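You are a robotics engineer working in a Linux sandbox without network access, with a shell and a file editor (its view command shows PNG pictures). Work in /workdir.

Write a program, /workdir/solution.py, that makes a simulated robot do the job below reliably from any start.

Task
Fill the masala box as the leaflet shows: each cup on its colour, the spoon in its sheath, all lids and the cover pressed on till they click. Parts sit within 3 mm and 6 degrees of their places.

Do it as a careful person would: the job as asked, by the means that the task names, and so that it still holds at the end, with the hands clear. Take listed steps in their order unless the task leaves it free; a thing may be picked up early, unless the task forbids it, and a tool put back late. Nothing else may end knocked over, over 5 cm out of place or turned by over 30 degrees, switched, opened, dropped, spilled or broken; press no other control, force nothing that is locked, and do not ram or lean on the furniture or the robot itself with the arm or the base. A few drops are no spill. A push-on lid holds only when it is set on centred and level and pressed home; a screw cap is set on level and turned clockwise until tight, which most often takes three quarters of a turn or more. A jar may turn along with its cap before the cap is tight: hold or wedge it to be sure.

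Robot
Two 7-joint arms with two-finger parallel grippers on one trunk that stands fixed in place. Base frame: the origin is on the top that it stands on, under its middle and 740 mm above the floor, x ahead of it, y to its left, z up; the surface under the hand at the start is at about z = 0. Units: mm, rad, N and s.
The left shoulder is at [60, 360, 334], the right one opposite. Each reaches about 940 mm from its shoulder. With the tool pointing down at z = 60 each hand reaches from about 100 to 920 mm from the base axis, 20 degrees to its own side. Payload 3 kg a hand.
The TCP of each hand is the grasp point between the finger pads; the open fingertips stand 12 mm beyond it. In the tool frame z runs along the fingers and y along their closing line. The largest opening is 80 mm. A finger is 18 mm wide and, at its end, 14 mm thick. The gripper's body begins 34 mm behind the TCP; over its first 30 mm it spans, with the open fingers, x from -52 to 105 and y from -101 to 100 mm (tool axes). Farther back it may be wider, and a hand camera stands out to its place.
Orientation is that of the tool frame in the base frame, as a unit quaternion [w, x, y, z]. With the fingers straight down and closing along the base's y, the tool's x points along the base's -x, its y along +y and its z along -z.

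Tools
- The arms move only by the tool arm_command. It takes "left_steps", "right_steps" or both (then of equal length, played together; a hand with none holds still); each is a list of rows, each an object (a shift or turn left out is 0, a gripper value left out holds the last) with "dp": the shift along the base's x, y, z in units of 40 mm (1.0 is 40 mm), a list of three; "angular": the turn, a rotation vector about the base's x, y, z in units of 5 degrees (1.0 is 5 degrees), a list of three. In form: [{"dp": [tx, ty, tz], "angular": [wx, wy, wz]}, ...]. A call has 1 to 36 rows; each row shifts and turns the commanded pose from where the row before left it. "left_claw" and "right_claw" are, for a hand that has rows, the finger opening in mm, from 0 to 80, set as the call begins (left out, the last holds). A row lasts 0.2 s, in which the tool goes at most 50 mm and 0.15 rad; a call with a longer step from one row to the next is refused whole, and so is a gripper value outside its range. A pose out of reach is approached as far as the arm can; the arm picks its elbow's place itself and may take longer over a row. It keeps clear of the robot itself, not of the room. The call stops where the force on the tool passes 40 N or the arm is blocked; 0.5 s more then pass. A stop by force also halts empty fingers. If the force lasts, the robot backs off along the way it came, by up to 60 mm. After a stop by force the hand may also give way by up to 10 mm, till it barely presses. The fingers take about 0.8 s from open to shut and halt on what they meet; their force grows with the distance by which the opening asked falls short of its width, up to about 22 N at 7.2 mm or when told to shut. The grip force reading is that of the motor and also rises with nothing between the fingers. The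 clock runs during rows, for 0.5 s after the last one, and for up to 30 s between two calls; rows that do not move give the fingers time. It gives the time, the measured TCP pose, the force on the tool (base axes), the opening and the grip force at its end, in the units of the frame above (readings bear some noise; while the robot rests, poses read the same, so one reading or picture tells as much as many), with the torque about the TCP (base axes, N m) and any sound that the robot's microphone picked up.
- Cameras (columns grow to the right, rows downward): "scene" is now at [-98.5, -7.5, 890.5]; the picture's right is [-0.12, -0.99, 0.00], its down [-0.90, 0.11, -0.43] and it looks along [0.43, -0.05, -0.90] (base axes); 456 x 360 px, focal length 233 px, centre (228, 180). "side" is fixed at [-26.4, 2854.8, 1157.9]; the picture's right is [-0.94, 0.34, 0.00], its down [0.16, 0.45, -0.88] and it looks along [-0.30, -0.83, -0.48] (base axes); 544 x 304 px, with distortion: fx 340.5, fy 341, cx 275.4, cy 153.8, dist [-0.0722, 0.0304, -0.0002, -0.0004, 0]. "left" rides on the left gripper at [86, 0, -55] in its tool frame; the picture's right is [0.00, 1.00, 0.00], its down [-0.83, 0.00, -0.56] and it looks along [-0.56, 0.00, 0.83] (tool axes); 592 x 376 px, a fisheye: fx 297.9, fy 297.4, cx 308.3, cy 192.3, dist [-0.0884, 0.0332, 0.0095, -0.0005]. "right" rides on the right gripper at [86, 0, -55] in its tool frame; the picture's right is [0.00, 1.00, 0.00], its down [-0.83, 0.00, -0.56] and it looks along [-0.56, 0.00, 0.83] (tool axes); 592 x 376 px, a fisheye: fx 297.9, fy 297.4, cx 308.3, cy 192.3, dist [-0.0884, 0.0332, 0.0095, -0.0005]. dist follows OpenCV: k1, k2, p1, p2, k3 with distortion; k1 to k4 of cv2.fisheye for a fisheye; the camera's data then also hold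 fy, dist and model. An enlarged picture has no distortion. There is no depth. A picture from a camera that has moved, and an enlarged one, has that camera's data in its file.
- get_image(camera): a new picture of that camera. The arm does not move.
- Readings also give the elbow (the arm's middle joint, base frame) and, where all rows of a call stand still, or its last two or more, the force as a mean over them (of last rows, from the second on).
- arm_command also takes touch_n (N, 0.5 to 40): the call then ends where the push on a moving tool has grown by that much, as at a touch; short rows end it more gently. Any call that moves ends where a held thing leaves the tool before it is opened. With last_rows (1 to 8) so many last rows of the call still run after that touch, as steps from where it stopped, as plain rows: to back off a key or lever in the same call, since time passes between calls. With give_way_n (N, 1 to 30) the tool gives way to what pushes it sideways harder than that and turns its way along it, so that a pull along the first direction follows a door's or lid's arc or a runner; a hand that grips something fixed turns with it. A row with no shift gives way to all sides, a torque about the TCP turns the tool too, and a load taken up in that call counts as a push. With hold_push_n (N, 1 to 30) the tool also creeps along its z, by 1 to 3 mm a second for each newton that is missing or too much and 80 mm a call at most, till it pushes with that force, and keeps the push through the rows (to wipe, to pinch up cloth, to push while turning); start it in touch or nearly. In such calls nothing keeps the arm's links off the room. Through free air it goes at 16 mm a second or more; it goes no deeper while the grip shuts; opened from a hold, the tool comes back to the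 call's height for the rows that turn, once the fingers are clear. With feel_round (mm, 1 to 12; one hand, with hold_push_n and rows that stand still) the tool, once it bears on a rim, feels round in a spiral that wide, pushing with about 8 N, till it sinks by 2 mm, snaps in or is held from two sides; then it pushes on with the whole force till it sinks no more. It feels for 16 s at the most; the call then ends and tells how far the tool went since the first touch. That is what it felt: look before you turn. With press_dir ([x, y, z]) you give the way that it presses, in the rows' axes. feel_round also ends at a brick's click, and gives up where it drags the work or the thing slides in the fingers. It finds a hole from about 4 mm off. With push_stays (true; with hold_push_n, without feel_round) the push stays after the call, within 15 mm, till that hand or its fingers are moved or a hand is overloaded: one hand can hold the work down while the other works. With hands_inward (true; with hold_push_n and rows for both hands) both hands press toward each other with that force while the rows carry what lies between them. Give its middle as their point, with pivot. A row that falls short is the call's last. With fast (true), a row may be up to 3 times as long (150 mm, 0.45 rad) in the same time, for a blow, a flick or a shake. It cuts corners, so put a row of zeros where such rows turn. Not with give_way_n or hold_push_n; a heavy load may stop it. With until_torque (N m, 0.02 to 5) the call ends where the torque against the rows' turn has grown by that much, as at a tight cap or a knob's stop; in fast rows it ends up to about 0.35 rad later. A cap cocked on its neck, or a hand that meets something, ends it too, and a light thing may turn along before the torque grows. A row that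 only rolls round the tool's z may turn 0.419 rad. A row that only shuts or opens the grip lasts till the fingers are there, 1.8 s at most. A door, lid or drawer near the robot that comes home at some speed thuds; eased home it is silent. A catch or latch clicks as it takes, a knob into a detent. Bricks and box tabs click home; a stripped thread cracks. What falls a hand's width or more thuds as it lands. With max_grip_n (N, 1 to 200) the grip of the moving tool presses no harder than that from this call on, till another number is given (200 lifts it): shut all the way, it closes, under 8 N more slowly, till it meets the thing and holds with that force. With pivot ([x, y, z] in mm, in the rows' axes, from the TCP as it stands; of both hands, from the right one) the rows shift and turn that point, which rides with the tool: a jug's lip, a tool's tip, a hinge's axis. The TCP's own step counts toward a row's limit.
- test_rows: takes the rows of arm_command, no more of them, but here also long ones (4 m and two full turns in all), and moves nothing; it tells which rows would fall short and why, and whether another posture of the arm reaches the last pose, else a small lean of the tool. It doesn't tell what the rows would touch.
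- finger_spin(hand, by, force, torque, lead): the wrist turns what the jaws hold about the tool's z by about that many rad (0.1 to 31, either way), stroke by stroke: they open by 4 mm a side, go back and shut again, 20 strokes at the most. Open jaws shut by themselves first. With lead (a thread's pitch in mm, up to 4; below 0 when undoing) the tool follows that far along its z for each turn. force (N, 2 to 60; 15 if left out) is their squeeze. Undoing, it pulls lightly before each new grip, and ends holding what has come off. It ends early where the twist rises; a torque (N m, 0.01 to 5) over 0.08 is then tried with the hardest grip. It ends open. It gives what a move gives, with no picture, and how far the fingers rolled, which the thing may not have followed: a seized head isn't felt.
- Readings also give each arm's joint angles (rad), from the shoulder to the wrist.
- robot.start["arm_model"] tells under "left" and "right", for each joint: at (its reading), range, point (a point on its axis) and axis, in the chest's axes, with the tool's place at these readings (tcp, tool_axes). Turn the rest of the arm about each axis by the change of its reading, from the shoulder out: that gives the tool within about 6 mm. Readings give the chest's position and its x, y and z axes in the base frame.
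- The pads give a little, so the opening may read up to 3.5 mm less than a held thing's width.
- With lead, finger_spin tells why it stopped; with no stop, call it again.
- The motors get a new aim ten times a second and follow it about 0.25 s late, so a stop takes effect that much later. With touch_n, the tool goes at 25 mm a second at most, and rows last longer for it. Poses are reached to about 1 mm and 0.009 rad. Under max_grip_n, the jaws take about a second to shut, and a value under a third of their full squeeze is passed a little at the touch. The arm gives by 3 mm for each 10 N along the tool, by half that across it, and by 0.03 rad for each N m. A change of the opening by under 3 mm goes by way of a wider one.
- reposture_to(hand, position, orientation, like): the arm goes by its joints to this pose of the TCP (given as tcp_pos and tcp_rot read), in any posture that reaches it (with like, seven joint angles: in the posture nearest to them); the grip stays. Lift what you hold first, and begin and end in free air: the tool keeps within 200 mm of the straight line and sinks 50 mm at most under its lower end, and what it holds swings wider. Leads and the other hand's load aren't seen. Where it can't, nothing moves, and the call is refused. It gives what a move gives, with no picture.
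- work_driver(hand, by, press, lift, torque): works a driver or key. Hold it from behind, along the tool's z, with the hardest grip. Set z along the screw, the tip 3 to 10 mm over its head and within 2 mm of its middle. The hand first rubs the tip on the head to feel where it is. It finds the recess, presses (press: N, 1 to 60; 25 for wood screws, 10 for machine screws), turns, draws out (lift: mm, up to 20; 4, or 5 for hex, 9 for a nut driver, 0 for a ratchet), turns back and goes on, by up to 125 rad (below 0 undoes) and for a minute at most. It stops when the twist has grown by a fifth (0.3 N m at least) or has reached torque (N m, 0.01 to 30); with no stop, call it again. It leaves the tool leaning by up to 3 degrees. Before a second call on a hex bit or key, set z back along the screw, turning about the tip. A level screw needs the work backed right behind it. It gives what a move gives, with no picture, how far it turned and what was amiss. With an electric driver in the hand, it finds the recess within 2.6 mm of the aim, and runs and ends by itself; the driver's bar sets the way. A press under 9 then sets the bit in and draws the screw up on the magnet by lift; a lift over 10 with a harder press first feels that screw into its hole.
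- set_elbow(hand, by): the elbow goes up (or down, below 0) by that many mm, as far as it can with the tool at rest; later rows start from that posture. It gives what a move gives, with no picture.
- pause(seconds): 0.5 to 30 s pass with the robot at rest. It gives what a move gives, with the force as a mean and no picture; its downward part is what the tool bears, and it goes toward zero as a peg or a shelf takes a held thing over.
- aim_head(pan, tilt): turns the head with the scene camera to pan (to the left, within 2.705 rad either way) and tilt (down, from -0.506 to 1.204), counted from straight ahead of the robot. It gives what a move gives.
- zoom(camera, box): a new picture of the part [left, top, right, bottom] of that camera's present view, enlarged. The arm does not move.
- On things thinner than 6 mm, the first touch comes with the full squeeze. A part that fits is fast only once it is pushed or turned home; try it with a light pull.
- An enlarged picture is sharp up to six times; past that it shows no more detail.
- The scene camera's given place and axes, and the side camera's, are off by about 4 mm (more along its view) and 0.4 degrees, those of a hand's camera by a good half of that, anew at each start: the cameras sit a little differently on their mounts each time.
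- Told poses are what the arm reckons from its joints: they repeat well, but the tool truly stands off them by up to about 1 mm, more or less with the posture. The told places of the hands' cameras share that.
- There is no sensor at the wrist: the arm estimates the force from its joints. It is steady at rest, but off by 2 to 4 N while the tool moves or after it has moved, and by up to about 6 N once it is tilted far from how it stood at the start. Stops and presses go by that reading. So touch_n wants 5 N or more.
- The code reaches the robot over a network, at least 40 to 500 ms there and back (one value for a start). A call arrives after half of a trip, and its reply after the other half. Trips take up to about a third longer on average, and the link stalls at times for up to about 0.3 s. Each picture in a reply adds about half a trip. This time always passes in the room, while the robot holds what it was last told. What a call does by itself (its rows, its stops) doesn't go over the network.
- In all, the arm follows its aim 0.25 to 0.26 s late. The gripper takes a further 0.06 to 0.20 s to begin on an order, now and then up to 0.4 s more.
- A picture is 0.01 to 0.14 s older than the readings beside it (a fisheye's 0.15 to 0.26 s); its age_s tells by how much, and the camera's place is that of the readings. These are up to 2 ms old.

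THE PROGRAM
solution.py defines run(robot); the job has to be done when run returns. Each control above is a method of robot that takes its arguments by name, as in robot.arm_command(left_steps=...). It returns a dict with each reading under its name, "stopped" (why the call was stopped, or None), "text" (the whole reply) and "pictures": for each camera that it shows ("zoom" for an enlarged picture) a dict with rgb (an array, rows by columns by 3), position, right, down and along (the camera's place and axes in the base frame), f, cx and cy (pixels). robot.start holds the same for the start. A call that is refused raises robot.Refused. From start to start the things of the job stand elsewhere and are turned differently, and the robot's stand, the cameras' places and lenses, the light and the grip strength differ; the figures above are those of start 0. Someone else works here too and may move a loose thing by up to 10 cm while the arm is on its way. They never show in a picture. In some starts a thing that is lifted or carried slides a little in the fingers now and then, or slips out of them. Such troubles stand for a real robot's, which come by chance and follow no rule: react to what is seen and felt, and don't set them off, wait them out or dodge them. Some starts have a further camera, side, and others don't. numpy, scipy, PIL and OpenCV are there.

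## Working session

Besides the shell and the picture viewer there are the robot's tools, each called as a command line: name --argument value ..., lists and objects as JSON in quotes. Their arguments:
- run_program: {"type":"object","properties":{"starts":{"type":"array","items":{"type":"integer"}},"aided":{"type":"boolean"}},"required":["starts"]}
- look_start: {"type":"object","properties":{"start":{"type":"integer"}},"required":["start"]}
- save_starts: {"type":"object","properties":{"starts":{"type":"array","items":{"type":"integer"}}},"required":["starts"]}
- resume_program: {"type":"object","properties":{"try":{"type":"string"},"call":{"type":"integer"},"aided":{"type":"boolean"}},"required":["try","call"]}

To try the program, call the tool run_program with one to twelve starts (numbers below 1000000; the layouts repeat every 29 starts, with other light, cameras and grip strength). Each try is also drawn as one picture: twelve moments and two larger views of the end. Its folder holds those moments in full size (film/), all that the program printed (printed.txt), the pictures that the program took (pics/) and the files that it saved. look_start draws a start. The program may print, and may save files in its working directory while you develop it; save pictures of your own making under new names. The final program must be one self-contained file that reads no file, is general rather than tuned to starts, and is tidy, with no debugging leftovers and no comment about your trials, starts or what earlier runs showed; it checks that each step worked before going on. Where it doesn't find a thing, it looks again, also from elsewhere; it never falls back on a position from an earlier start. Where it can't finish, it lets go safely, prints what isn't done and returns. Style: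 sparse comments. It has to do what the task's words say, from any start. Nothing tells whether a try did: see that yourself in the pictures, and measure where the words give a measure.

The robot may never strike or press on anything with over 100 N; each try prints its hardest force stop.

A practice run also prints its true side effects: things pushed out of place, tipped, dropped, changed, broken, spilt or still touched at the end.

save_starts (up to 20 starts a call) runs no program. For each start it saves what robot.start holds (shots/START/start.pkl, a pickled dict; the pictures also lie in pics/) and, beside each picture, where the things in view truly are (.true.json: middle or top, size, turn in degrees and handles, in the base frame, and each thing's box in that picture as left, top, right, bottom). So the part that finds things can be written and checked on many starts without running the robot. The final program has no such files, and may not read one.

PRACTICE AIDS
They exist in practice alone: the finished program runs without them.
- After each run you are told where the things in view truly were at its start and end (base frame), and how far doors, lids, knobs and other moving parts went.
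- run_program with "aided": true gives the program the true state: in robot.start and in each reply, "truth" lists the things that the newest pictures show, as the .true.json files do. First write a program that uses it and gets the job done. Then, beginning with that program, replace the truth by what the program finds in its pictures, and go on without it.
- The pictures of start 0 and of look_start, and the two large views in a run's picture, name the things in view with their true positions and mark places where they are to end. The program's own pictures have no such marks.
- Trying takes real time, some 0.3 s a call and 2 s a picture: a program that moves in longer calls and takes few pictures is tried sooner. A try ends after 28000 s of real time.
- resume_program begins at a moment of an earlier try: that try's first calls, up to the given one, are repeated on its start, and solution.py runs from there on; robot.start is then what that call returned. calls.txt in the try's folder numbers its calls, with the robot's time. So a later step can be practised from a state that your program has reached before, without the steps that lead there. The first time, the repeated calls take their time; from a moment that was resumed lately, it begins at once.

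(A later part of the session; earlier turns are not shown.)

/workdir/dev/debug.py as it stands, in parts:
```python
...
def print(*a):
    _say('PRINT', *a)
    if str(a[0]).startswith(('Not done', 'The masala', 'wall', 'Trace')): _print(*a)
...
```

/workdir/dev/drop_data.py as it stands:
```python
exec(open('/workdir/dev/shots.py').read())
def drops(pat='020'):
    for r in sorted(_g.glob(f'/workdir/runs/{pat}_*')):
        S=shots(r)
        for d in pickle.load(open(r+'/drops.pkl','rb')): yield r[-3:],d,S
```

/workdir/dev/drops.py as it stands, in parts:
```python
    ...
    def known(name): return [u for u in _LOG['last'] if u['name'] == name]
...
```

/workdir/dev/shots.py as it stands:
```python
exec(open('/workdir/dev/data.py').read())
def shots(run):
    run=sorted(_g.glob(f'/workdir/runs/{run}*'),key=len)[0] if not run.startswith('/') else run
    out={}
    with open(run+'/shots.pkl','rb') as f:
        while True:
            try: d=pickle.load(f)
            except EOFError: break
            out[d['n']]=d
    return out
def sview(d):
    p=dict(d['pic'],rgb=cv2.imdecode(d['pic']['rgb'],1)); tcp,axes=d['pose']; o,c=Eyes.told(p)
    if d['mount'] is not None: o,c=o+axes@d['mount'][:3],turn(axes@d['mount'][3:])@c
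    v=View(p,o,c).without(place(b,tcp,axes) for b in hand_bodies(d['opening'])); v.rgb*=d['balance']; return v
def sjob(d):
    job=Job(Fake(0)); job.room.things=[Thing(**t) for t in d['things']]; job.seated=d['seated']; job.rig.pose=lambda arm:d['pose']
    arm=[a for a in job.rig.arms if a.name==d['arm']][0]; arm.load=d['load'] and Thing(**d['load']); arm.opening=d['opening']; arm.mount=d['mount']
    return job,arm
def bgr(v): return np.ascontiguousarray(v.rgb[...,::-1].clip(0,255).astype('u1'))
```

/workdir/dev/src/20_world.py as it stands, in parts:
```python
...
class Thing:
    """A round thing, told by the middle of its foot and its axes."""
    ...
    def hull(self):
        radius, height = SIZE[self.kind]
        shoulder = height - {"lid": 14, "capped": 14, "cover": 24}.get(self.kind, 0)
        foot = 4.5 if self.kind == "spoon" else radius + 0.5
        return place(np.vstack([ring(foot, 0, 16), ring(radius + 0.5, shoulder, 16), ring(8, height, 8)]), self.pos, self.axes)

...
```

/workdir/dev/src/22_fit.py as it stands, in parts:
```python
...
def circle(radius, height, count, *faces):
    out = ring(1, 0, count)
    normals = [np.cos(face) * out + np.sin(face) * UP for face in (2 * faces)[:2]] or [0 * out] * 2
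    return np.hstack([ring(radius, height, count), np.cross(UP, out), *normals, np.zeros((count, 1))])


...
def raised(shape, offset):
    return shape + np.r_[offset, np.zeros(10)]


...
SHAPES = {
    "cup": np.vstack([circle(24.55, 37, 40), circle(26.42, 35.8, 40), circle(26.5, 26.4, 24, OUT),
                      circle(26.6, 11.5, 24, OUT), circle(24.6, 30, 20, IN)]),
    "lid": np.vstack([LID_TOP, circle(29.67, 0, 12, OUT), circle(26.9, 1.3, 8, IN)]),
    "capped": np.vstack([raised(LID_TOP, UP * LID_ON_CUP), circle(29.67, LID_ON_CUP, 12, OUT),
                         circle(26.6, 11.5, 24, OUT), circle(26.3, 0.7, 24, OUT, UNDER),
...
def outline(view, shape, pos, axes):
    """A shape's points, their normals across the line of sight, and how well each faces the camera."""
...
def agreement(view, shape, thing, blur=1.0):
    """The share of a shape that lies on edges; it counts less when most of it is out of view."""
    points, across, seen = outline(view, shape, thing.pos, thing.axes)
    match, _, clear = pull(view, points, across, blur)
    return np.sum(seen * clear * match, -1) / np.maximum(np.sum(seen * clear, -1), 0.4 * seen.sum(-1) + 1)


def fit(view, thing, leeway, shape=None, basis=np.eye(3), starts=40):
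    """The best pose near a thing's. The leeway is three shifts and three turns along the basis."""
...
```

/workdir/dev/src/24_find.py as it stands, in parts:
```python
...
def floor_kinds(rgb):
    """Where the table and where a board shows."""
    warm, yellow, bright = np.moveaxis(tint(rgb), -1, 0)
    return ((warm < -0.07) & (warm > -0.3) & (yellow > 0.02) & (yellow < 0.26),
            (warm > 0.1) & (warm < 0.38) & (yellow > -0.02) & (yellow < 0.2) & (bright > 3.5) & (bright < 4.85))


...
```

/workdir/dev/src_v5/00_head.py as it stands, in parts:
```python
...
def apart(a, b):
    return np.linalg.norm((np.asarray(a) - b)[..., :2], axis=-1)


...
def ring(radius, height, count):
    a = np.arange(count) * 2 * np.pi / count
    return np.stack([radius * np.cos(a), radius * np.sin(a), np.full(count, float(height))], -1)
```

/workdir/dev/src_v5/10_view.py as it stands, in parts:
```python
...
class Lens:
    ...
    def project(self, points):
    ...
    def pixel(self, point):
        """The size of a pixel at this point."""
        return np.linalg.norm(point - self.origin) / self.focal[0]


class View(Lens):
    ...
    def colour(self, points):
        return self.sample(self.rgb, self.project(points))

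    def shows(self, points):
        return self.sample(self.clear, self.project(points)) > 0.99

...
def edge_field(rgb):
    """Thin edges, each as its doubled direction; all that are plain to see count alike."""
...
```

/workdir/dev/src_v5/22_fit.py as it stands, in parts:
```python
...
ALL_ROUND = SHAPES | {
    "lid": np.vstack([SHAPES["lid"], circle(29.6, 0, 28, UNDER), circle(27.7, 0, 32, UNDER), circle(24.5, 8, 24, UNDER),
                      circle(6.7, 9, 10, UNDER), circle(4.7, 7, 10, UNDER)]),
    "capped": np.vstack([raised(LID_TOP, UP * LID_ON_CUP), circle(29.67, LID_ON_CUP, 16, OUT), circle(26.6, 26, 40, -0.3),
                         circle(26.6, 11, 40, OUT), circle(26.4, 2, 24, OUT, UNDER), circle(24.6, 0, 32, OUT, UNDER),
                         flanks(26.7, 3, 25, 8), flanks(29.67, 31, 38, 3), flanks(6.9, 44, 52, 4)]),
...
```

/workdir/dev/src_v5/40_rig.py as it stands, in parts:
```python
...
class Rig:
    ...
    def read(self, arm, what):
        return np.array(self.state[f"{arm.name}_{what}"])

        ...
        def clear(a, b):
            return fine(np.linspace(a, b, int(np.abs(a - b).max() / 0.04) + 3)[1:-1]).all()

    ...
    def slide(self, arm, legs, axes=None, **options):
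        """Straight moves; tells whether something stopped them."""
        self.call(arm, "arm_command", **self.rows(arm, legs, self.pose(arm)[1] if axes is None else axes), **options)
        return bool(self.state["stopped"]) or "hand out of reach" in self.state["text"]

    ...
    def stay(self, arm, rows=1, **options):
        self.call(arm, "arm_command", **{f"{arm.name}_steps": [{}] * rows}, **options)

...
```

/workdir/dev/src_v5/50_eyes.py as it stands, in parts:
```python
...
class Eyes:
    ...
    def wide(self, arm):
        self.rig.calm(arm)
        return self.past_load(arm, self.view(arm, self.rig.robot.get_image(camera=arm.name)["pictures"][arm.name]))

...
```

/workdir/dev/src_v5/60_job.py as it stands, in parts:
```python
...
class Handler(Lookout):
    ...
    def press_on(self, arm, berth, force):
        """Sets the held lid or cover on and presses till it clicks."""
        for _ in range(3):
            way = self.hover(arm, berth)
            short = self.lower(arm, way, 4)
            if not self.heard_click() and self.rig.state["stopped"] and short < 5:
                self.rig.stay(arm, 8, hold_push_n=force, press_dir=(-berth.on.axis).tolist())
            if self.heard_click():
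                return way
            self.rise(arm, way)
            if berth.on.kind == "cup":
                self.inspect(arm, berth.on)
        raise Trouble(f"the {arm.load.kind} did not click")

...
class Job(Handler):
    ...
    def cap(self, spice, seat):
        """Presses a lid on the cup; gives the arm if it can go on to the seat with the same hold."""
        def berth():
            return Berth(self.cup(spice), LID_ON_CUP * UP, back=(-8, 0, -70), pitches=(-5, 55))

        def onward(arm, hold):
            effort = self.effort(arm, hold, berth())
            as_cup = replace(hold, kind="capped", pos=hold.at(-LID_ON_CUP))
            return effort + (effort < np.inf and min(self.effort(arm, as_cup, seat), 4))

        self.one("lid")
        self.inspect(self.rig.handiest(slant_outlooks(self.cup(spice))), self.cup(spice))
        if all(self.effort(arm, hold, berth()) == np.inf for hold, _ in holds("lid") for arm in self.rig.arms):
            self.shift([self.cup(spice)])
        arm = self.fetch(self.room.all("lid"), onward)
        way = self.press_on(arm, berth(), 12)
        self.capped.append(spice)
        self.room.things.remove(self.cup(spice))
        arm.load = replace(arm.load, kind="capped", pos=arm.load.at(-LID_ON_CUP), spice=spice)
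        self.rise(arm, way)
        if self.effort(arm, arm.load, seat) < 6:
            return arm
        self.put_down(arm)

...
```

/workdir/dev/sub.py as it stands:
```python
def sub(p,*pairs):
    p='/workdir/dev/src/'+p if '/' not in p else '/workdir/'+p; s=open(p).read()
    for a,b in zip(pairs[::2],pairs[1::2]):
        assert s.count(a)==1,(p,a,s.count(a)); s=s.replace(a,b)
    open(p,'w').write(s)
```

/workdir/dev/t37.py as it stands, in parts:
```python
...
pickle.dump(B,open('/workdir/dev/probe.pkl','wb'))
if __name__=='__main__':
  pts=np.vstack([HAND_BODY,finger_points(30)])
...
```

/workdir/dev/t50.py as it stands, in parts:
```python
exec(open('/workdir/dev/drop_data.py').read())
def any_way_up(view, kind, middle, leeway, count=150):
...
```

resume_program --try "026_start2007" --call 402

```text
start 2007: the program ran to its end; ended at 589 s after 0 calls; force stops 1, the hardest at 40 N; side effects: dabba cover is still touched; picture: runs/031_start2007/film.png
truly, at the start (base frame, mm): masala box middle [372.0, -245.0, 33.0], turned -90.0 degrees; salt cup middle [582.0, 38.0, 19.0], turned -112.0 degrees; turmeric cup middle [425.0, 248.0, 19.0], turned 13.0 degrees; pepper cup middle [494.0, -87.0, 31.0], turned -3.0 degrees; chilli cup middle [366.0, 122.0, 31.0], turned -179.0 degrees; cardamom cup middle [545.0, 153.0, 25.0], turned -6.0 degrees; coriander cup middle [329.0, 218.0, 25.0], turned 96.0 degrees; fenugreek cup middle [220.0, -245.0, 19.0], turned -55.0 degrees; cup lid middle [174.0, -61.0, 12.0], turned 29.0 degrees; cup lid middle [388.0, -78.0, 24.0], turned 4.0 degrees; cup lid middle [246.0, 197.0, 24.0], turned 25.0 degrees; cup lid middle [402.0, 35.0, 24.0], turned 31.0 degrees; cup lid middle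 [239.0, -403.0, 22.0], turned -37.0 degrees; cup lid middle [238.0, -580.0, 24.0], turned 27.0 degrees; cup lid middle [173.0, -678.0, 12.0], turned 102.0 degrees; window cover middle [502.0, -592.0, 30.0], turned -7.0 degrees
truly, at the end (base frame, mm): masala box middle [373.0, -246.0, 33.0], turned -93.0 degrees; salt cup middle [373.0, -247.0, 23.0], turned -114.0 degrees; turmeric cup middle [370.0, -311.0, 23.0], turned 90.0 degrees; pepper cup middle [427.0, -282.0, 23.0], turned -176.0 degrees; chilli cup middle [430.0, -217.0, 23.0], turned 68.0 degrees; cardamom cup middle [377.0, -183.0, 23.0], turned -89.0 degrees; coriander cup middle [320.0, -212.0, 23.0], turned 63.0 degrees; fenugreek cup middle [316.0, -275.0, 23.0], turned -58.0 degrees; spice spoon middle [458.0, -251.0, 33.0], turned -94.0 degrees; cup lid middle [427.0, -282.0, 46.0], turned -164.0 degrees; cup lid middle [373.0, -247.0, 46.0], turned 41.0 degrees; cup lid middle [377.0, -183.0, 46.0], turned -128.0 degrees; cup lid middle [430.0, -217.0, 46.0], turned -132.0 degrees; cup lid middle [320.0, -212.0, 46.0], turned -111.0 degrees; cup lid middle [316.0, -275.0, 46.0], turned 103.0 degrees; cup lid middle [370.0, -311.0, 46.0], turned -110.0 degrees
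time: 589.4
left_tcp_pos: [330.2, 519.7, 519.8]
left_tcp_rot: [-0.002, -0.001, 1.0, 0.001]
left_wrist_force: [0.1, 0.6, 1.5]
left_mean force: [0.13, 0.48, 1.88]
left_moment: [0.03, -0.1, -0.27]
left_width: 22.8
left_grip_force: 0.0
left_joint angles: [-0.538, -0.742, 0.003, 2.255, 0.0, 1.628, -0.532]
left_elbow: [-71.0, 282.0, 623.2]
right_tcp_pos: [374.0, -246.0, 81.6]
right_tcp_rot: [0.0, -0.146, 0.989, 0.003]
right_wrist_force: [1.3, 2.6, -7.1]
right_mean force: [-5.22, 1.41, 11.64]
right_moment: [-0.1, -0.13, -0.04]
right_width: 27.0
right_grip_force: 25.7
right_joint angles: [-1.456, -0.086, 1.911, 2.906, 0.401, 0.223, -0.23]
right_elbow: [131.1, -296.9, 646.9]
right joints allow a turn about the tool's z of: [2.793, -3.491]
chest position: [0.0, -0.1, 333.9]
chest axes: [[1.0, 0.0, 0.0], [0.0, 1.0, 0.0], [0.0, 0.0, 1.0]]
head pan, tilt: [-0.36, 1.059]
heard: snap
stops so far: 1, the hardest at 40 N
stopped in row 6 (right hand): the force on the tool passed its limit at 40 N (the readings are from after the stop); the commanded pose is now the measured one
```

```bash
cd /workdir; cat dev/t20.py; cat dev/t36.py | head -40
```

```text
exec(open('/workdir/dev/core.py').read())
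R=pickle.load(open('/workdir/dev/rooms.pkl','rb'))
pitch=lambda h:round(np.degrees(np.arctan2(h.axis[0],-h.axis[2])))
for s,r in R.items():
    job=Job(Fake(s)); vars(job.room).update(r); job.room.things=[Thing(**t) for t in r['things']]; job.room.things.append(replace(job.one('holder'),kind='spoon')); t0=time.time(); out=[]
    box=job.one('box'); b=Berth(box,SHEATH,32); a,h,t=job.choose([job.one('spoon')],partial(job.effort,berth=b)); out.append(('spoon',a and a.name[0],a and pitch(h)))
    job.room.things.remove(job.one('spoon'))
    for sp in SEATS:
        seat=Berth(box,SEATS[sp],82,(-28,0,-25),(-20,35)); cb=Berth(job.cup(sp),LID_ON_CUP*UP,back=(-8,0,-70),pitches=(-5,55))
        def onward(arm,hold):
            e=job.effort(arm,hold,cb); return e+(e<np.inf and min(job.effort(arm,replace(hold,kind='capped',pos=hold.at(-30)),seat),4))
        a,h,t=job.choose(job.room.all('lid'),onward); tag=''
        if not a:
            can=any(job.effort(arm,hold,cb)<np.inf for hold,_ in holds('lid') for arm in job.rig.arms)
            a,h,t=job.choose(job.room.all('lid'),lambda a,h:0); tag='SHIFT lid' if can else 'SHIFT CUP'
            if not a: out.append((sp,'NOLID')); continue
        elif job.effort(a,replace(h,kind='capped',pos=h.at(-30)),seat)>6: tag='regrip'
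        out.append((sp[:3],a.name[0],pitch(h),tag)); job.room.things.remove(t); job.room.things.remove(job.cup(sp))
    b=Berth(box,COVER_ON_BOX*UP,30,(0,0,-60),(-5,20)); a,h,t=job.choose([job.one('cover')],partial(job.effort,berth=b)); out.append(('cover',a and a.name[0],a and pitch(h)))
    print(s,' | '.join(' '.join(map(str,o)).strip() for o in out),[t.pos for t,_ in zip(job.free_spots(33),range(2))],'%.0fs'%(time.time()-t0),flush=True)
exec(open('/workdir/dev/shots.py').read())
# sits on saved shots
R=[]
_fit=fit
def fit(*a,**k):
    global last
    last=_fit(*a,**k); return last
for run in sorted(_g.glob('/workdir/runs/016_*')):
    S=shots(run)
    for l in open(run+'/log.txt'):
        if 'sits ->' in l and '<cover' not in l:
            n=int(l[1:].split()[0]); d=S[n]; job,arm=sjob(d); v=sview(d); job.eyes.close=lambda *a:v
            kind,sp=l.split('<')[1].split()[:2]; box=job.one('box'); b=Berth(box,SHEATH if kind=='spoon' else SEATS[sp])
            t=Thing(kind,b.foot,box.axes); ok=job.sits(arm,t,b)
            R.append((kind=='spoon',ok,last.score,apart(last.at(40),b.foot),np.degrees(last.tilt)))
R=np.array(R,float)
for m in (R[:,0]==1,R[:,0]==0): print(m.sum(),R[m].mean(0),R[m].min(0),R[m].max(0))
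# steep put-down geometry
for kind in ('lid','capped'):
  for h,c in holds(kind):
    w=Berth(Thing('spot',np.zeros(3))).ways(h)[3]; t=h.carried(w.end,w.axes)
    w2=Berth(Thing('spot',np.zeros(3))).way(h,w.axes)
    print(kind,round(pitch_of(h)),'tilt %.0f'%np.degrees(t.tilt),'tool %.0f'%np.degrees(between(w.axes[:,2],-UP)),'low %.1f'%t.hull()[:,2].min(),'body %.0f'%place(HAND_BODY,w.end,w.axes)[:,2].min(),np.abs(w2.axes-w.axes).max().round(3))
```

```bash
cd /workdir; python - <<'P'
exec(open('dev/sub.py').read())
sub('60_job.py','''                self.rig.stay(arm, 8, hold_push_n=force, press_dir=(-berth.on.axis).tolist())
''','''                self.rig.slide(arm, [(way.end - (3 + 0.3 * force) * berth.on.axis, 1.5)], way.axes, touch_n=force)
''','self.press_on(arm, berth(), 12)','self.press_on(arm, berth(), 13)')
P
time python dev/t20.py 2>&1 | cut -c1-210
```

```text
0 spoon r -10 | sal r 15 | chi r 15 | pep l 15 | car r 40 regrip | tur r 50 regrip | fen r 50 regrip | cor r -38 SHIFT lid | cover l 15 [array([365., 170.,  12.]), array([215.,  40.,   0.])] 31s
1 spoon r -10 | sal l 0 | chi r 15 | pep r 15 | car r 0 | tur r 30 | fen l 40 regrip | cor r 50 regrip | cover r 15 [array([360.,  75.,  12.]), array([335., 120.,  12.])] 17s
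2 spoon l -10 | sal l 15 | chi r 30 | pep l 15 | car l 15 | tur l 15 | fen r 30 | coriander NOLID | cover r 15 [array([335.,  20.,  12.]), array([360., -25.,  12.])] 20s
3 spoon l -10 | sal l 15 | chi r 15 | pep r 15 | car r 15 | tur r 40 regrip | fen r 40 regrip | cor r 50 regrip | cover r 15 [array([370.,  45.,  12.]), array([355.,  95.,  12.])] 35s
4 spoon l -10 | sal l 15 | chi r 30 | pep r 15 | car r 15 | tur r 30 | fen l 30 | cor l 50 regrip | cover r 15 [array([365.,  60.,  12.]), array([345., 110.,  12.])] 29s
6 spoon l -10 | sal l 15 | chi l 15 | pep l 15 | car r 15 | tur r 15 | fen r 30 | cor l 30 | cover r 15 [array([340.,  15.,  12.]), array([310.,  55.,  12.])] 21s
9 spoon r -10 | sal r 15 | chi r 0 | pep l 15 | car r 15 | tur r 30 | fen r 50 regrip | cor l 50 regrip | cover r 15 [array([355.,  80.,  12.]), array([330., 125.,  12.])] 24s
10 spoon l -10 | sal l 15 | chi l 15 | pep r 0 | car l 15 | tur r 15 | fen r 30 | cor r 50 regrip | cover r 15 [array([340.,  20.,  12.]), array([365., -25.,  12.])] 17s
11 spoon r -10 | sal l 15 | chi l 30 | pep r 15 | car r 30 | tur r 15 | fen l 50 regrip | cor l 40 regrip | cover l 15 [array([400.,  60.,   0.]), array([415.,  10.,   0.])] 27s
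14 spoon l -10 | sal l 15 | chi r 0 | pep l 30 | car r 0 | tur l 30 | fen r 50 regrip | cor l -38 SHIFT lid | cover r 15 [array([340.,  20.,  12.]), array([365., -25.,  12.])] 20s
21 spoon r -10 | sal r 15 | chi r 0 | pep r 30 | car l 15 | tur r 15 | fen l 50 regrip | cor r 50 regrip | cover r 15 [array([365.,  65.,  12.]), array([340., 115.,  12.])] 20s
22 spoon l -10 | sal l 15 | chi l 15 | pep l 15 | car r 15 | tur r 30 | fen r 50 regrip | cor r 30 | cover r 15 [array([335.,  15.,  12.]), array([365., -25.,  12.])] 19s
24 spoon l -10 | sal l 15 | chi r 15 | pep l 15 | car r 30 | tur l 15 | fen l 30 | cor r 15 | cover r 15 [array([340.,  15.,  12.]), array([310.,  55.,  12.])] 26s
27 spoon l 10 | sal l 15 | chi l 15 | pep r 30 | car l 15 | tur r 50 regrip | fen r 70 SHIFT lid | coriander NOLID | cover r 15 [array([330.,  15.,  12.]), array([330.,  65.,  12.])] 22s
real	5m28.195s
user	5m27.663s
sys	0m0.352s
```

```bash
cd /workdir; python - <<'P'
s=open('dev/src_v5/22_fit.py').read(); open('dev/src/22_fit.py','w').write(s)
P
cat > dev/t54.py <<'P'
exec(open('/workdir/dev/drop_data.py').read())
FALLEN_TILTS = {"lid": (0, 35, 70, 150, 180), "capped": (0, 40, 85, 150), "cup": (0,), "cover": (0, 20), "spoon": (90, 270)}
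def unexplained(view, things):
    """The same view, less the edges of things that are known."""
    view, keep = copy(view), np.ones(view.clear.shape, np.uint8)
    for thing in things:
        shape = np.vstack([SHAPES["rim"], *(raised(circle(r,0,24), seat) for seat in SEATS.values() for r in RS)]) if thing.kind == "box" else SHAPES[thing.kind]
        points, _, seen = outline(view, shape, thing.pos, thing.axes)
        along = (6 if thing.kind in ('box','cover') else 3.3) * shape[:, 3:6] @ thing.axes.T
        dashes = view.project(np.stack([points - along, points + along], 1)[seen > 0]).round().astype(np.int32)
        cv2.polylines(keep, dashes, False, 0, int(W / view.pixel(thing.pos)) + 1)
    view.fields = {0: edge_field(view.rgb) * keep[..., None]}
    return view
def any_way_up(view, kind, spot, count=8000):
    shape, found = ALL_ROUND[kind], []
    blur = 2.0 ** max(np.round(np.log2(1.2 / view.pixel(spot))), 0)
    body = Thing(kind, np.zeros(3)).hull()
    for tilt in FALLEN_TILTS[kind]:
        axes = rot(2, RANDOM.uniform(-np.pi, np.pi, count)) @ rot(1, np.radians(RANDOM.normal(tilt, 5, count)))
        pos = spot + RANDOM.uniform(-20, 20, (count, 3)) - SIZE[kind][1] / 2 * axes[..., 2]
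        pos[:, 2] = RANDOM.choice([0, 4, 8, 12, 30, 45, 60], count) - (axes[:, 2] @ body.T).min(1)
        rough = agreement(view, shape[::5], Thing(kind, pos, axes), blur)
        found += [fit(view, Thing(kind, pos[i], axes[i]), [6, 6, 14, 0.25, 0.25, 0.25], shape, starts=12) for i in np.argsort(-rough)[:K]]
    found.sort(key=lambda t: -t.score)
    return max((fit(view, t, [3, 3, 8, 0.15, 0.15, 0.1], shape, starts=24) for t in found[:4]), key=lambda t: t.score)
RS=(25.2,); W=2.0; K=6
if __name__=='__main__':
  R=np.random.default_rng(1); mode=sys.argv[2]
  for r,d,S in drops():
    t=d['true']; k=d['kind']
    if k+':'+d['tag'] not in sys.argv[1] or not t: continue
    s=S[d['wide']]; wide=sview(s); c=np.array(t['centre'],float); t0=time.time()
    things=[Thing(**u) for u in s['things']]; box=[u for u in things if u.kind=='box'][0]
    things=[u for u in things if u.spice!='x']+[Thing('capped',box.pos+box.axes@SEATS[sp]) for sp in s['seated']]
    v=unexplained(sview(S[d['box']]) if mode=='box' and 'box' in d else wide,things)
    g=np.arange(-120,121,40); P=np.stack(np.broadcast_arrays(g[:,None],g,15.),-1).reshape(-1,3)+[*d['at'][:2],0]+R.uniform(-20,20,3)*[1,1,0]
    P=P[np.argsort(apart(P,d['at']))]; P=P[(apart(P,d['at'])<130)&v.shows(P)]
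    disc=np.vstack([ring(rr,0,rr) for rr in (6,14,22,28)])
    odd=1-np.any(floor_kinds(wide.colour(P[:,None]+disc)),0).mean(1); P=P[odd>0.15]
    F=[]
    for p in P:
        F.append(any_way_up(v,k,p))
        if F[-1].score>0.65: break
    h=18.5 if k=='capped' else SIZE[k][1]/2
    good=lambda f:np.linalg.norm((f.at(h)-c)*[1,1,0.4])<7 and abs(t['tilt']-np.degrees(f.tilt))<12
    near=lambda f:apart(f.at(h),c)<20
    print(r,k,d['tag'],t['tilt'],len(F),'of',len(P),'good %.2f near %.2f junk %.2f'%(max([f.score for f in F if good(f)],default=0),max([f.score for f in F if near(f) and not good(f)],default=0),max([f.score for f in F if not near(f)],default=0)),'%.0fs'%(time.time()-t0),flush=True)
P
(python dev/t54.py "lid:box capped:box" box > dev/o1.txt 2>&1 &  timeout 560 python dev/t54.py "lid:cup capped:table" wide > dev/o2.txt 2>&1; wait); cat dev/o1.txt dev/o2.txt
```

```text
401 lid box 90 28 of 32 good 0.00 near 0.48 junk 0.73 70s
402 lid box 0 24 of 24 good 0.60 near 0.00 junk 0.62 63s
403 lid box 150 31 of 31 good 0.00 near 0.00 junk 0.53 78s
404 capped box 84 3 of 29 good 0.51 near 0.00 junk 0.74 8s
405 capped box 0 1 of 28 good 0.66 near 0.00 junk 0.00 3s
406 lid box 150 17 of 18 good 0.00 near 0.48 junk 0.69 42s
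407 lid box 180 11 of 20 good 0.00 near 0.68 junk 0.52 30s
408 lid box 150 32 of 32 good 0.00 near 0.57 junk 0.55 63s
409 lid box 149 20 of 20 good 0.00 near 0.53 junk 0.59 37s
410 capped box 84 4 of 25 good 0.54 near 0.00 junk 0.75 7s
411 capped box 74 21 of 21 good 0.54 near 0.37 junk 0.65 40s
412 lid box 11 31 of 31 good 0.43 near 0.00 junk 0.53 63s
401 capped table 85 5 of 5 good 0.52 near 0.00 junk 0.44 14s
402 capped table 85 6 of 6 good 0.57 near 0.36 junk 0.33 18s
402 lid cup 48 16 of 16 good 0.55 near 0.45 junk 0.63 50s
403 capped table 85 3 of 3 good 0.52 near 0.29 junk 0.00 9s
403 lid cup 17 1 of 10 good 0.82 near 0.00 junk 0.00 3s
403 capped table 0 1 of 7 good 0.81 near 0.00 junk 0.00 3s
404 lid cup 50 6 of 6 good 0.52 near 0.50 junk 0.58 18s
405 capped table 149 2 of 5 good 0.65 near 0.00 junk 0.00 6s
405 lid cup 31 1 of 12 good 0.71 near 0.00 junk 0.00 3s
405 capped table 85 10 of 10 good 0.57 near 0.32 junk 0.62 29s
405 lid cup 17 1 of 15 good 0.86 near 0.00 junk 0.00 3s
406 capped table 0 1 of 4 good 0.79 near 0.00 junk 0.00 3s
406 lid cup 62 6 of 6 good 0.36 near 0.00 junk 0.42 18s
407 lid cup 46 1 of 8 good 0.67 near 0.00 junk 0.00 3s
407 capped table 0 1 of 8 good 0.70 near 0.00 junk 0.00 3s
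407 capped table 149 1 of 16 good 0.72 near 0.00 junk 0.00 3s
408 capped table 85 6 of 6 good 0.49 near 0.00 junk 0.40 17s
409 lid cup 0 1 of 10 good 0.74 near 0.00 junk 0.00 3s
410 lid cup 180 2 of 13 good 0.00 near 0.74 junk 0.30 6s
410 capped table 84 1 of 8 good 0.00 near 0.00 junk 0.68 3s
411 lid cup 180 5 of 10 good 0.00 near 0.75 junk 0.46 15s
411 capped table 0 1 of 5 good 0.84 near 0.00 junk 0.00 3s
411 capped table 85 5 of 5 good 0.49 near 0.27 junk 0.33 16s
412 lid cup 65 19 of 19 good 0.39 near 0.34 junk 0.53 49s
412 capped table 85 5 of 5 good 0.51 near 0.29 junk 0.20 11s
```

```bash
cd /workdir; ls; ls dev dev/src; wc -l dev/src/*; cat dev/build.sh; cat solution.py
```

```text
dev
pics
runs
shots
solution.py
start0
dev:
a.png
b.png
build.sh
calls_2007.txt
calls_2008.txt
collect.py
core.py
ctx.sh
data.py
debug.py
drop_data.py
drops.py
geo0.py
good_021.py
kin0.py
kin1.py
lib0.py
mont.py
o1.txt
o2.txt
plain_026.py
probe.pkl
probe.py
probe2.py
probe3.py
rep.sh
rooms.pkl
seq.py
sheet.py
sheet0.png
sheet1.png
shots.py
show.py
src
src_v1
src_v2
src_v3
src_v4
src_v5
sub.py
t1.py
t10.py
t11.py
t12.py
t13.py
t14.py
t15.py
t16.py
t17.py
t18.py
t19.py
t2.py
t20.py
t21.py
t22.py
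t23.py
t24.py
t25.py
t26.py
t27.py
t28.py
t29.py
t3.py
t30.py
t31.py
t32.py
t33.py
t34.py
t35.py
t36.py
t37.py
t38.py
t39.py
t4.py
t40.py
t41.py
t42.py
t43.py
t44.py
t45.py
t46.py
t47.py
t48.py
t49.py
t5.py
t50.py
t51.py
t52.py
t53.py
t54.py
t6.py
t7.py
t8.py
t9.py

dev/src:
00_head.py
10_view.py
20_world.py
22_fit.py
24_find.py
26_mount.py
30_arm.py
40_rig.py
50_eyes.py
55_grips.py
60_job.py
   92 dev/src/00_head.py
   91 dev/src/10_view.py
  100 dev/src/20_world.py
  116 dev/src/22_fit.py
  250 dev/src/24_find.py
   18 dev/src/26_mount.py
   96 dev/src/30_arm.py
  263 dev/src/40_rig.py
   71 dev/src/50_eyes.py
   78 dev/src/55_grips.py
  477 dev/src/60_job.py
 1652 total
#!/bin/bash
# build.sh [debug [extra.py]]
cd /workdir
python - "$@" <<'P'
import glob,sys
parts=[open(f).read().strip('\n') for f in sorted(glob.glob('dev/src/*.py'))]
s='\n\n\n'.join(parts)+'\n'
if len(sys.argv)>1: s+=open('dev/debug.py').read()
for f in sys.argv[2:]: s+='\n'+open(f).read()
open('solution.py','w').write(s); compile(s,'solution.py','exec'); print(len(s.split('\n')),'lines')
P
def run(robot):
    print(robot.start["text"][:1500])
```

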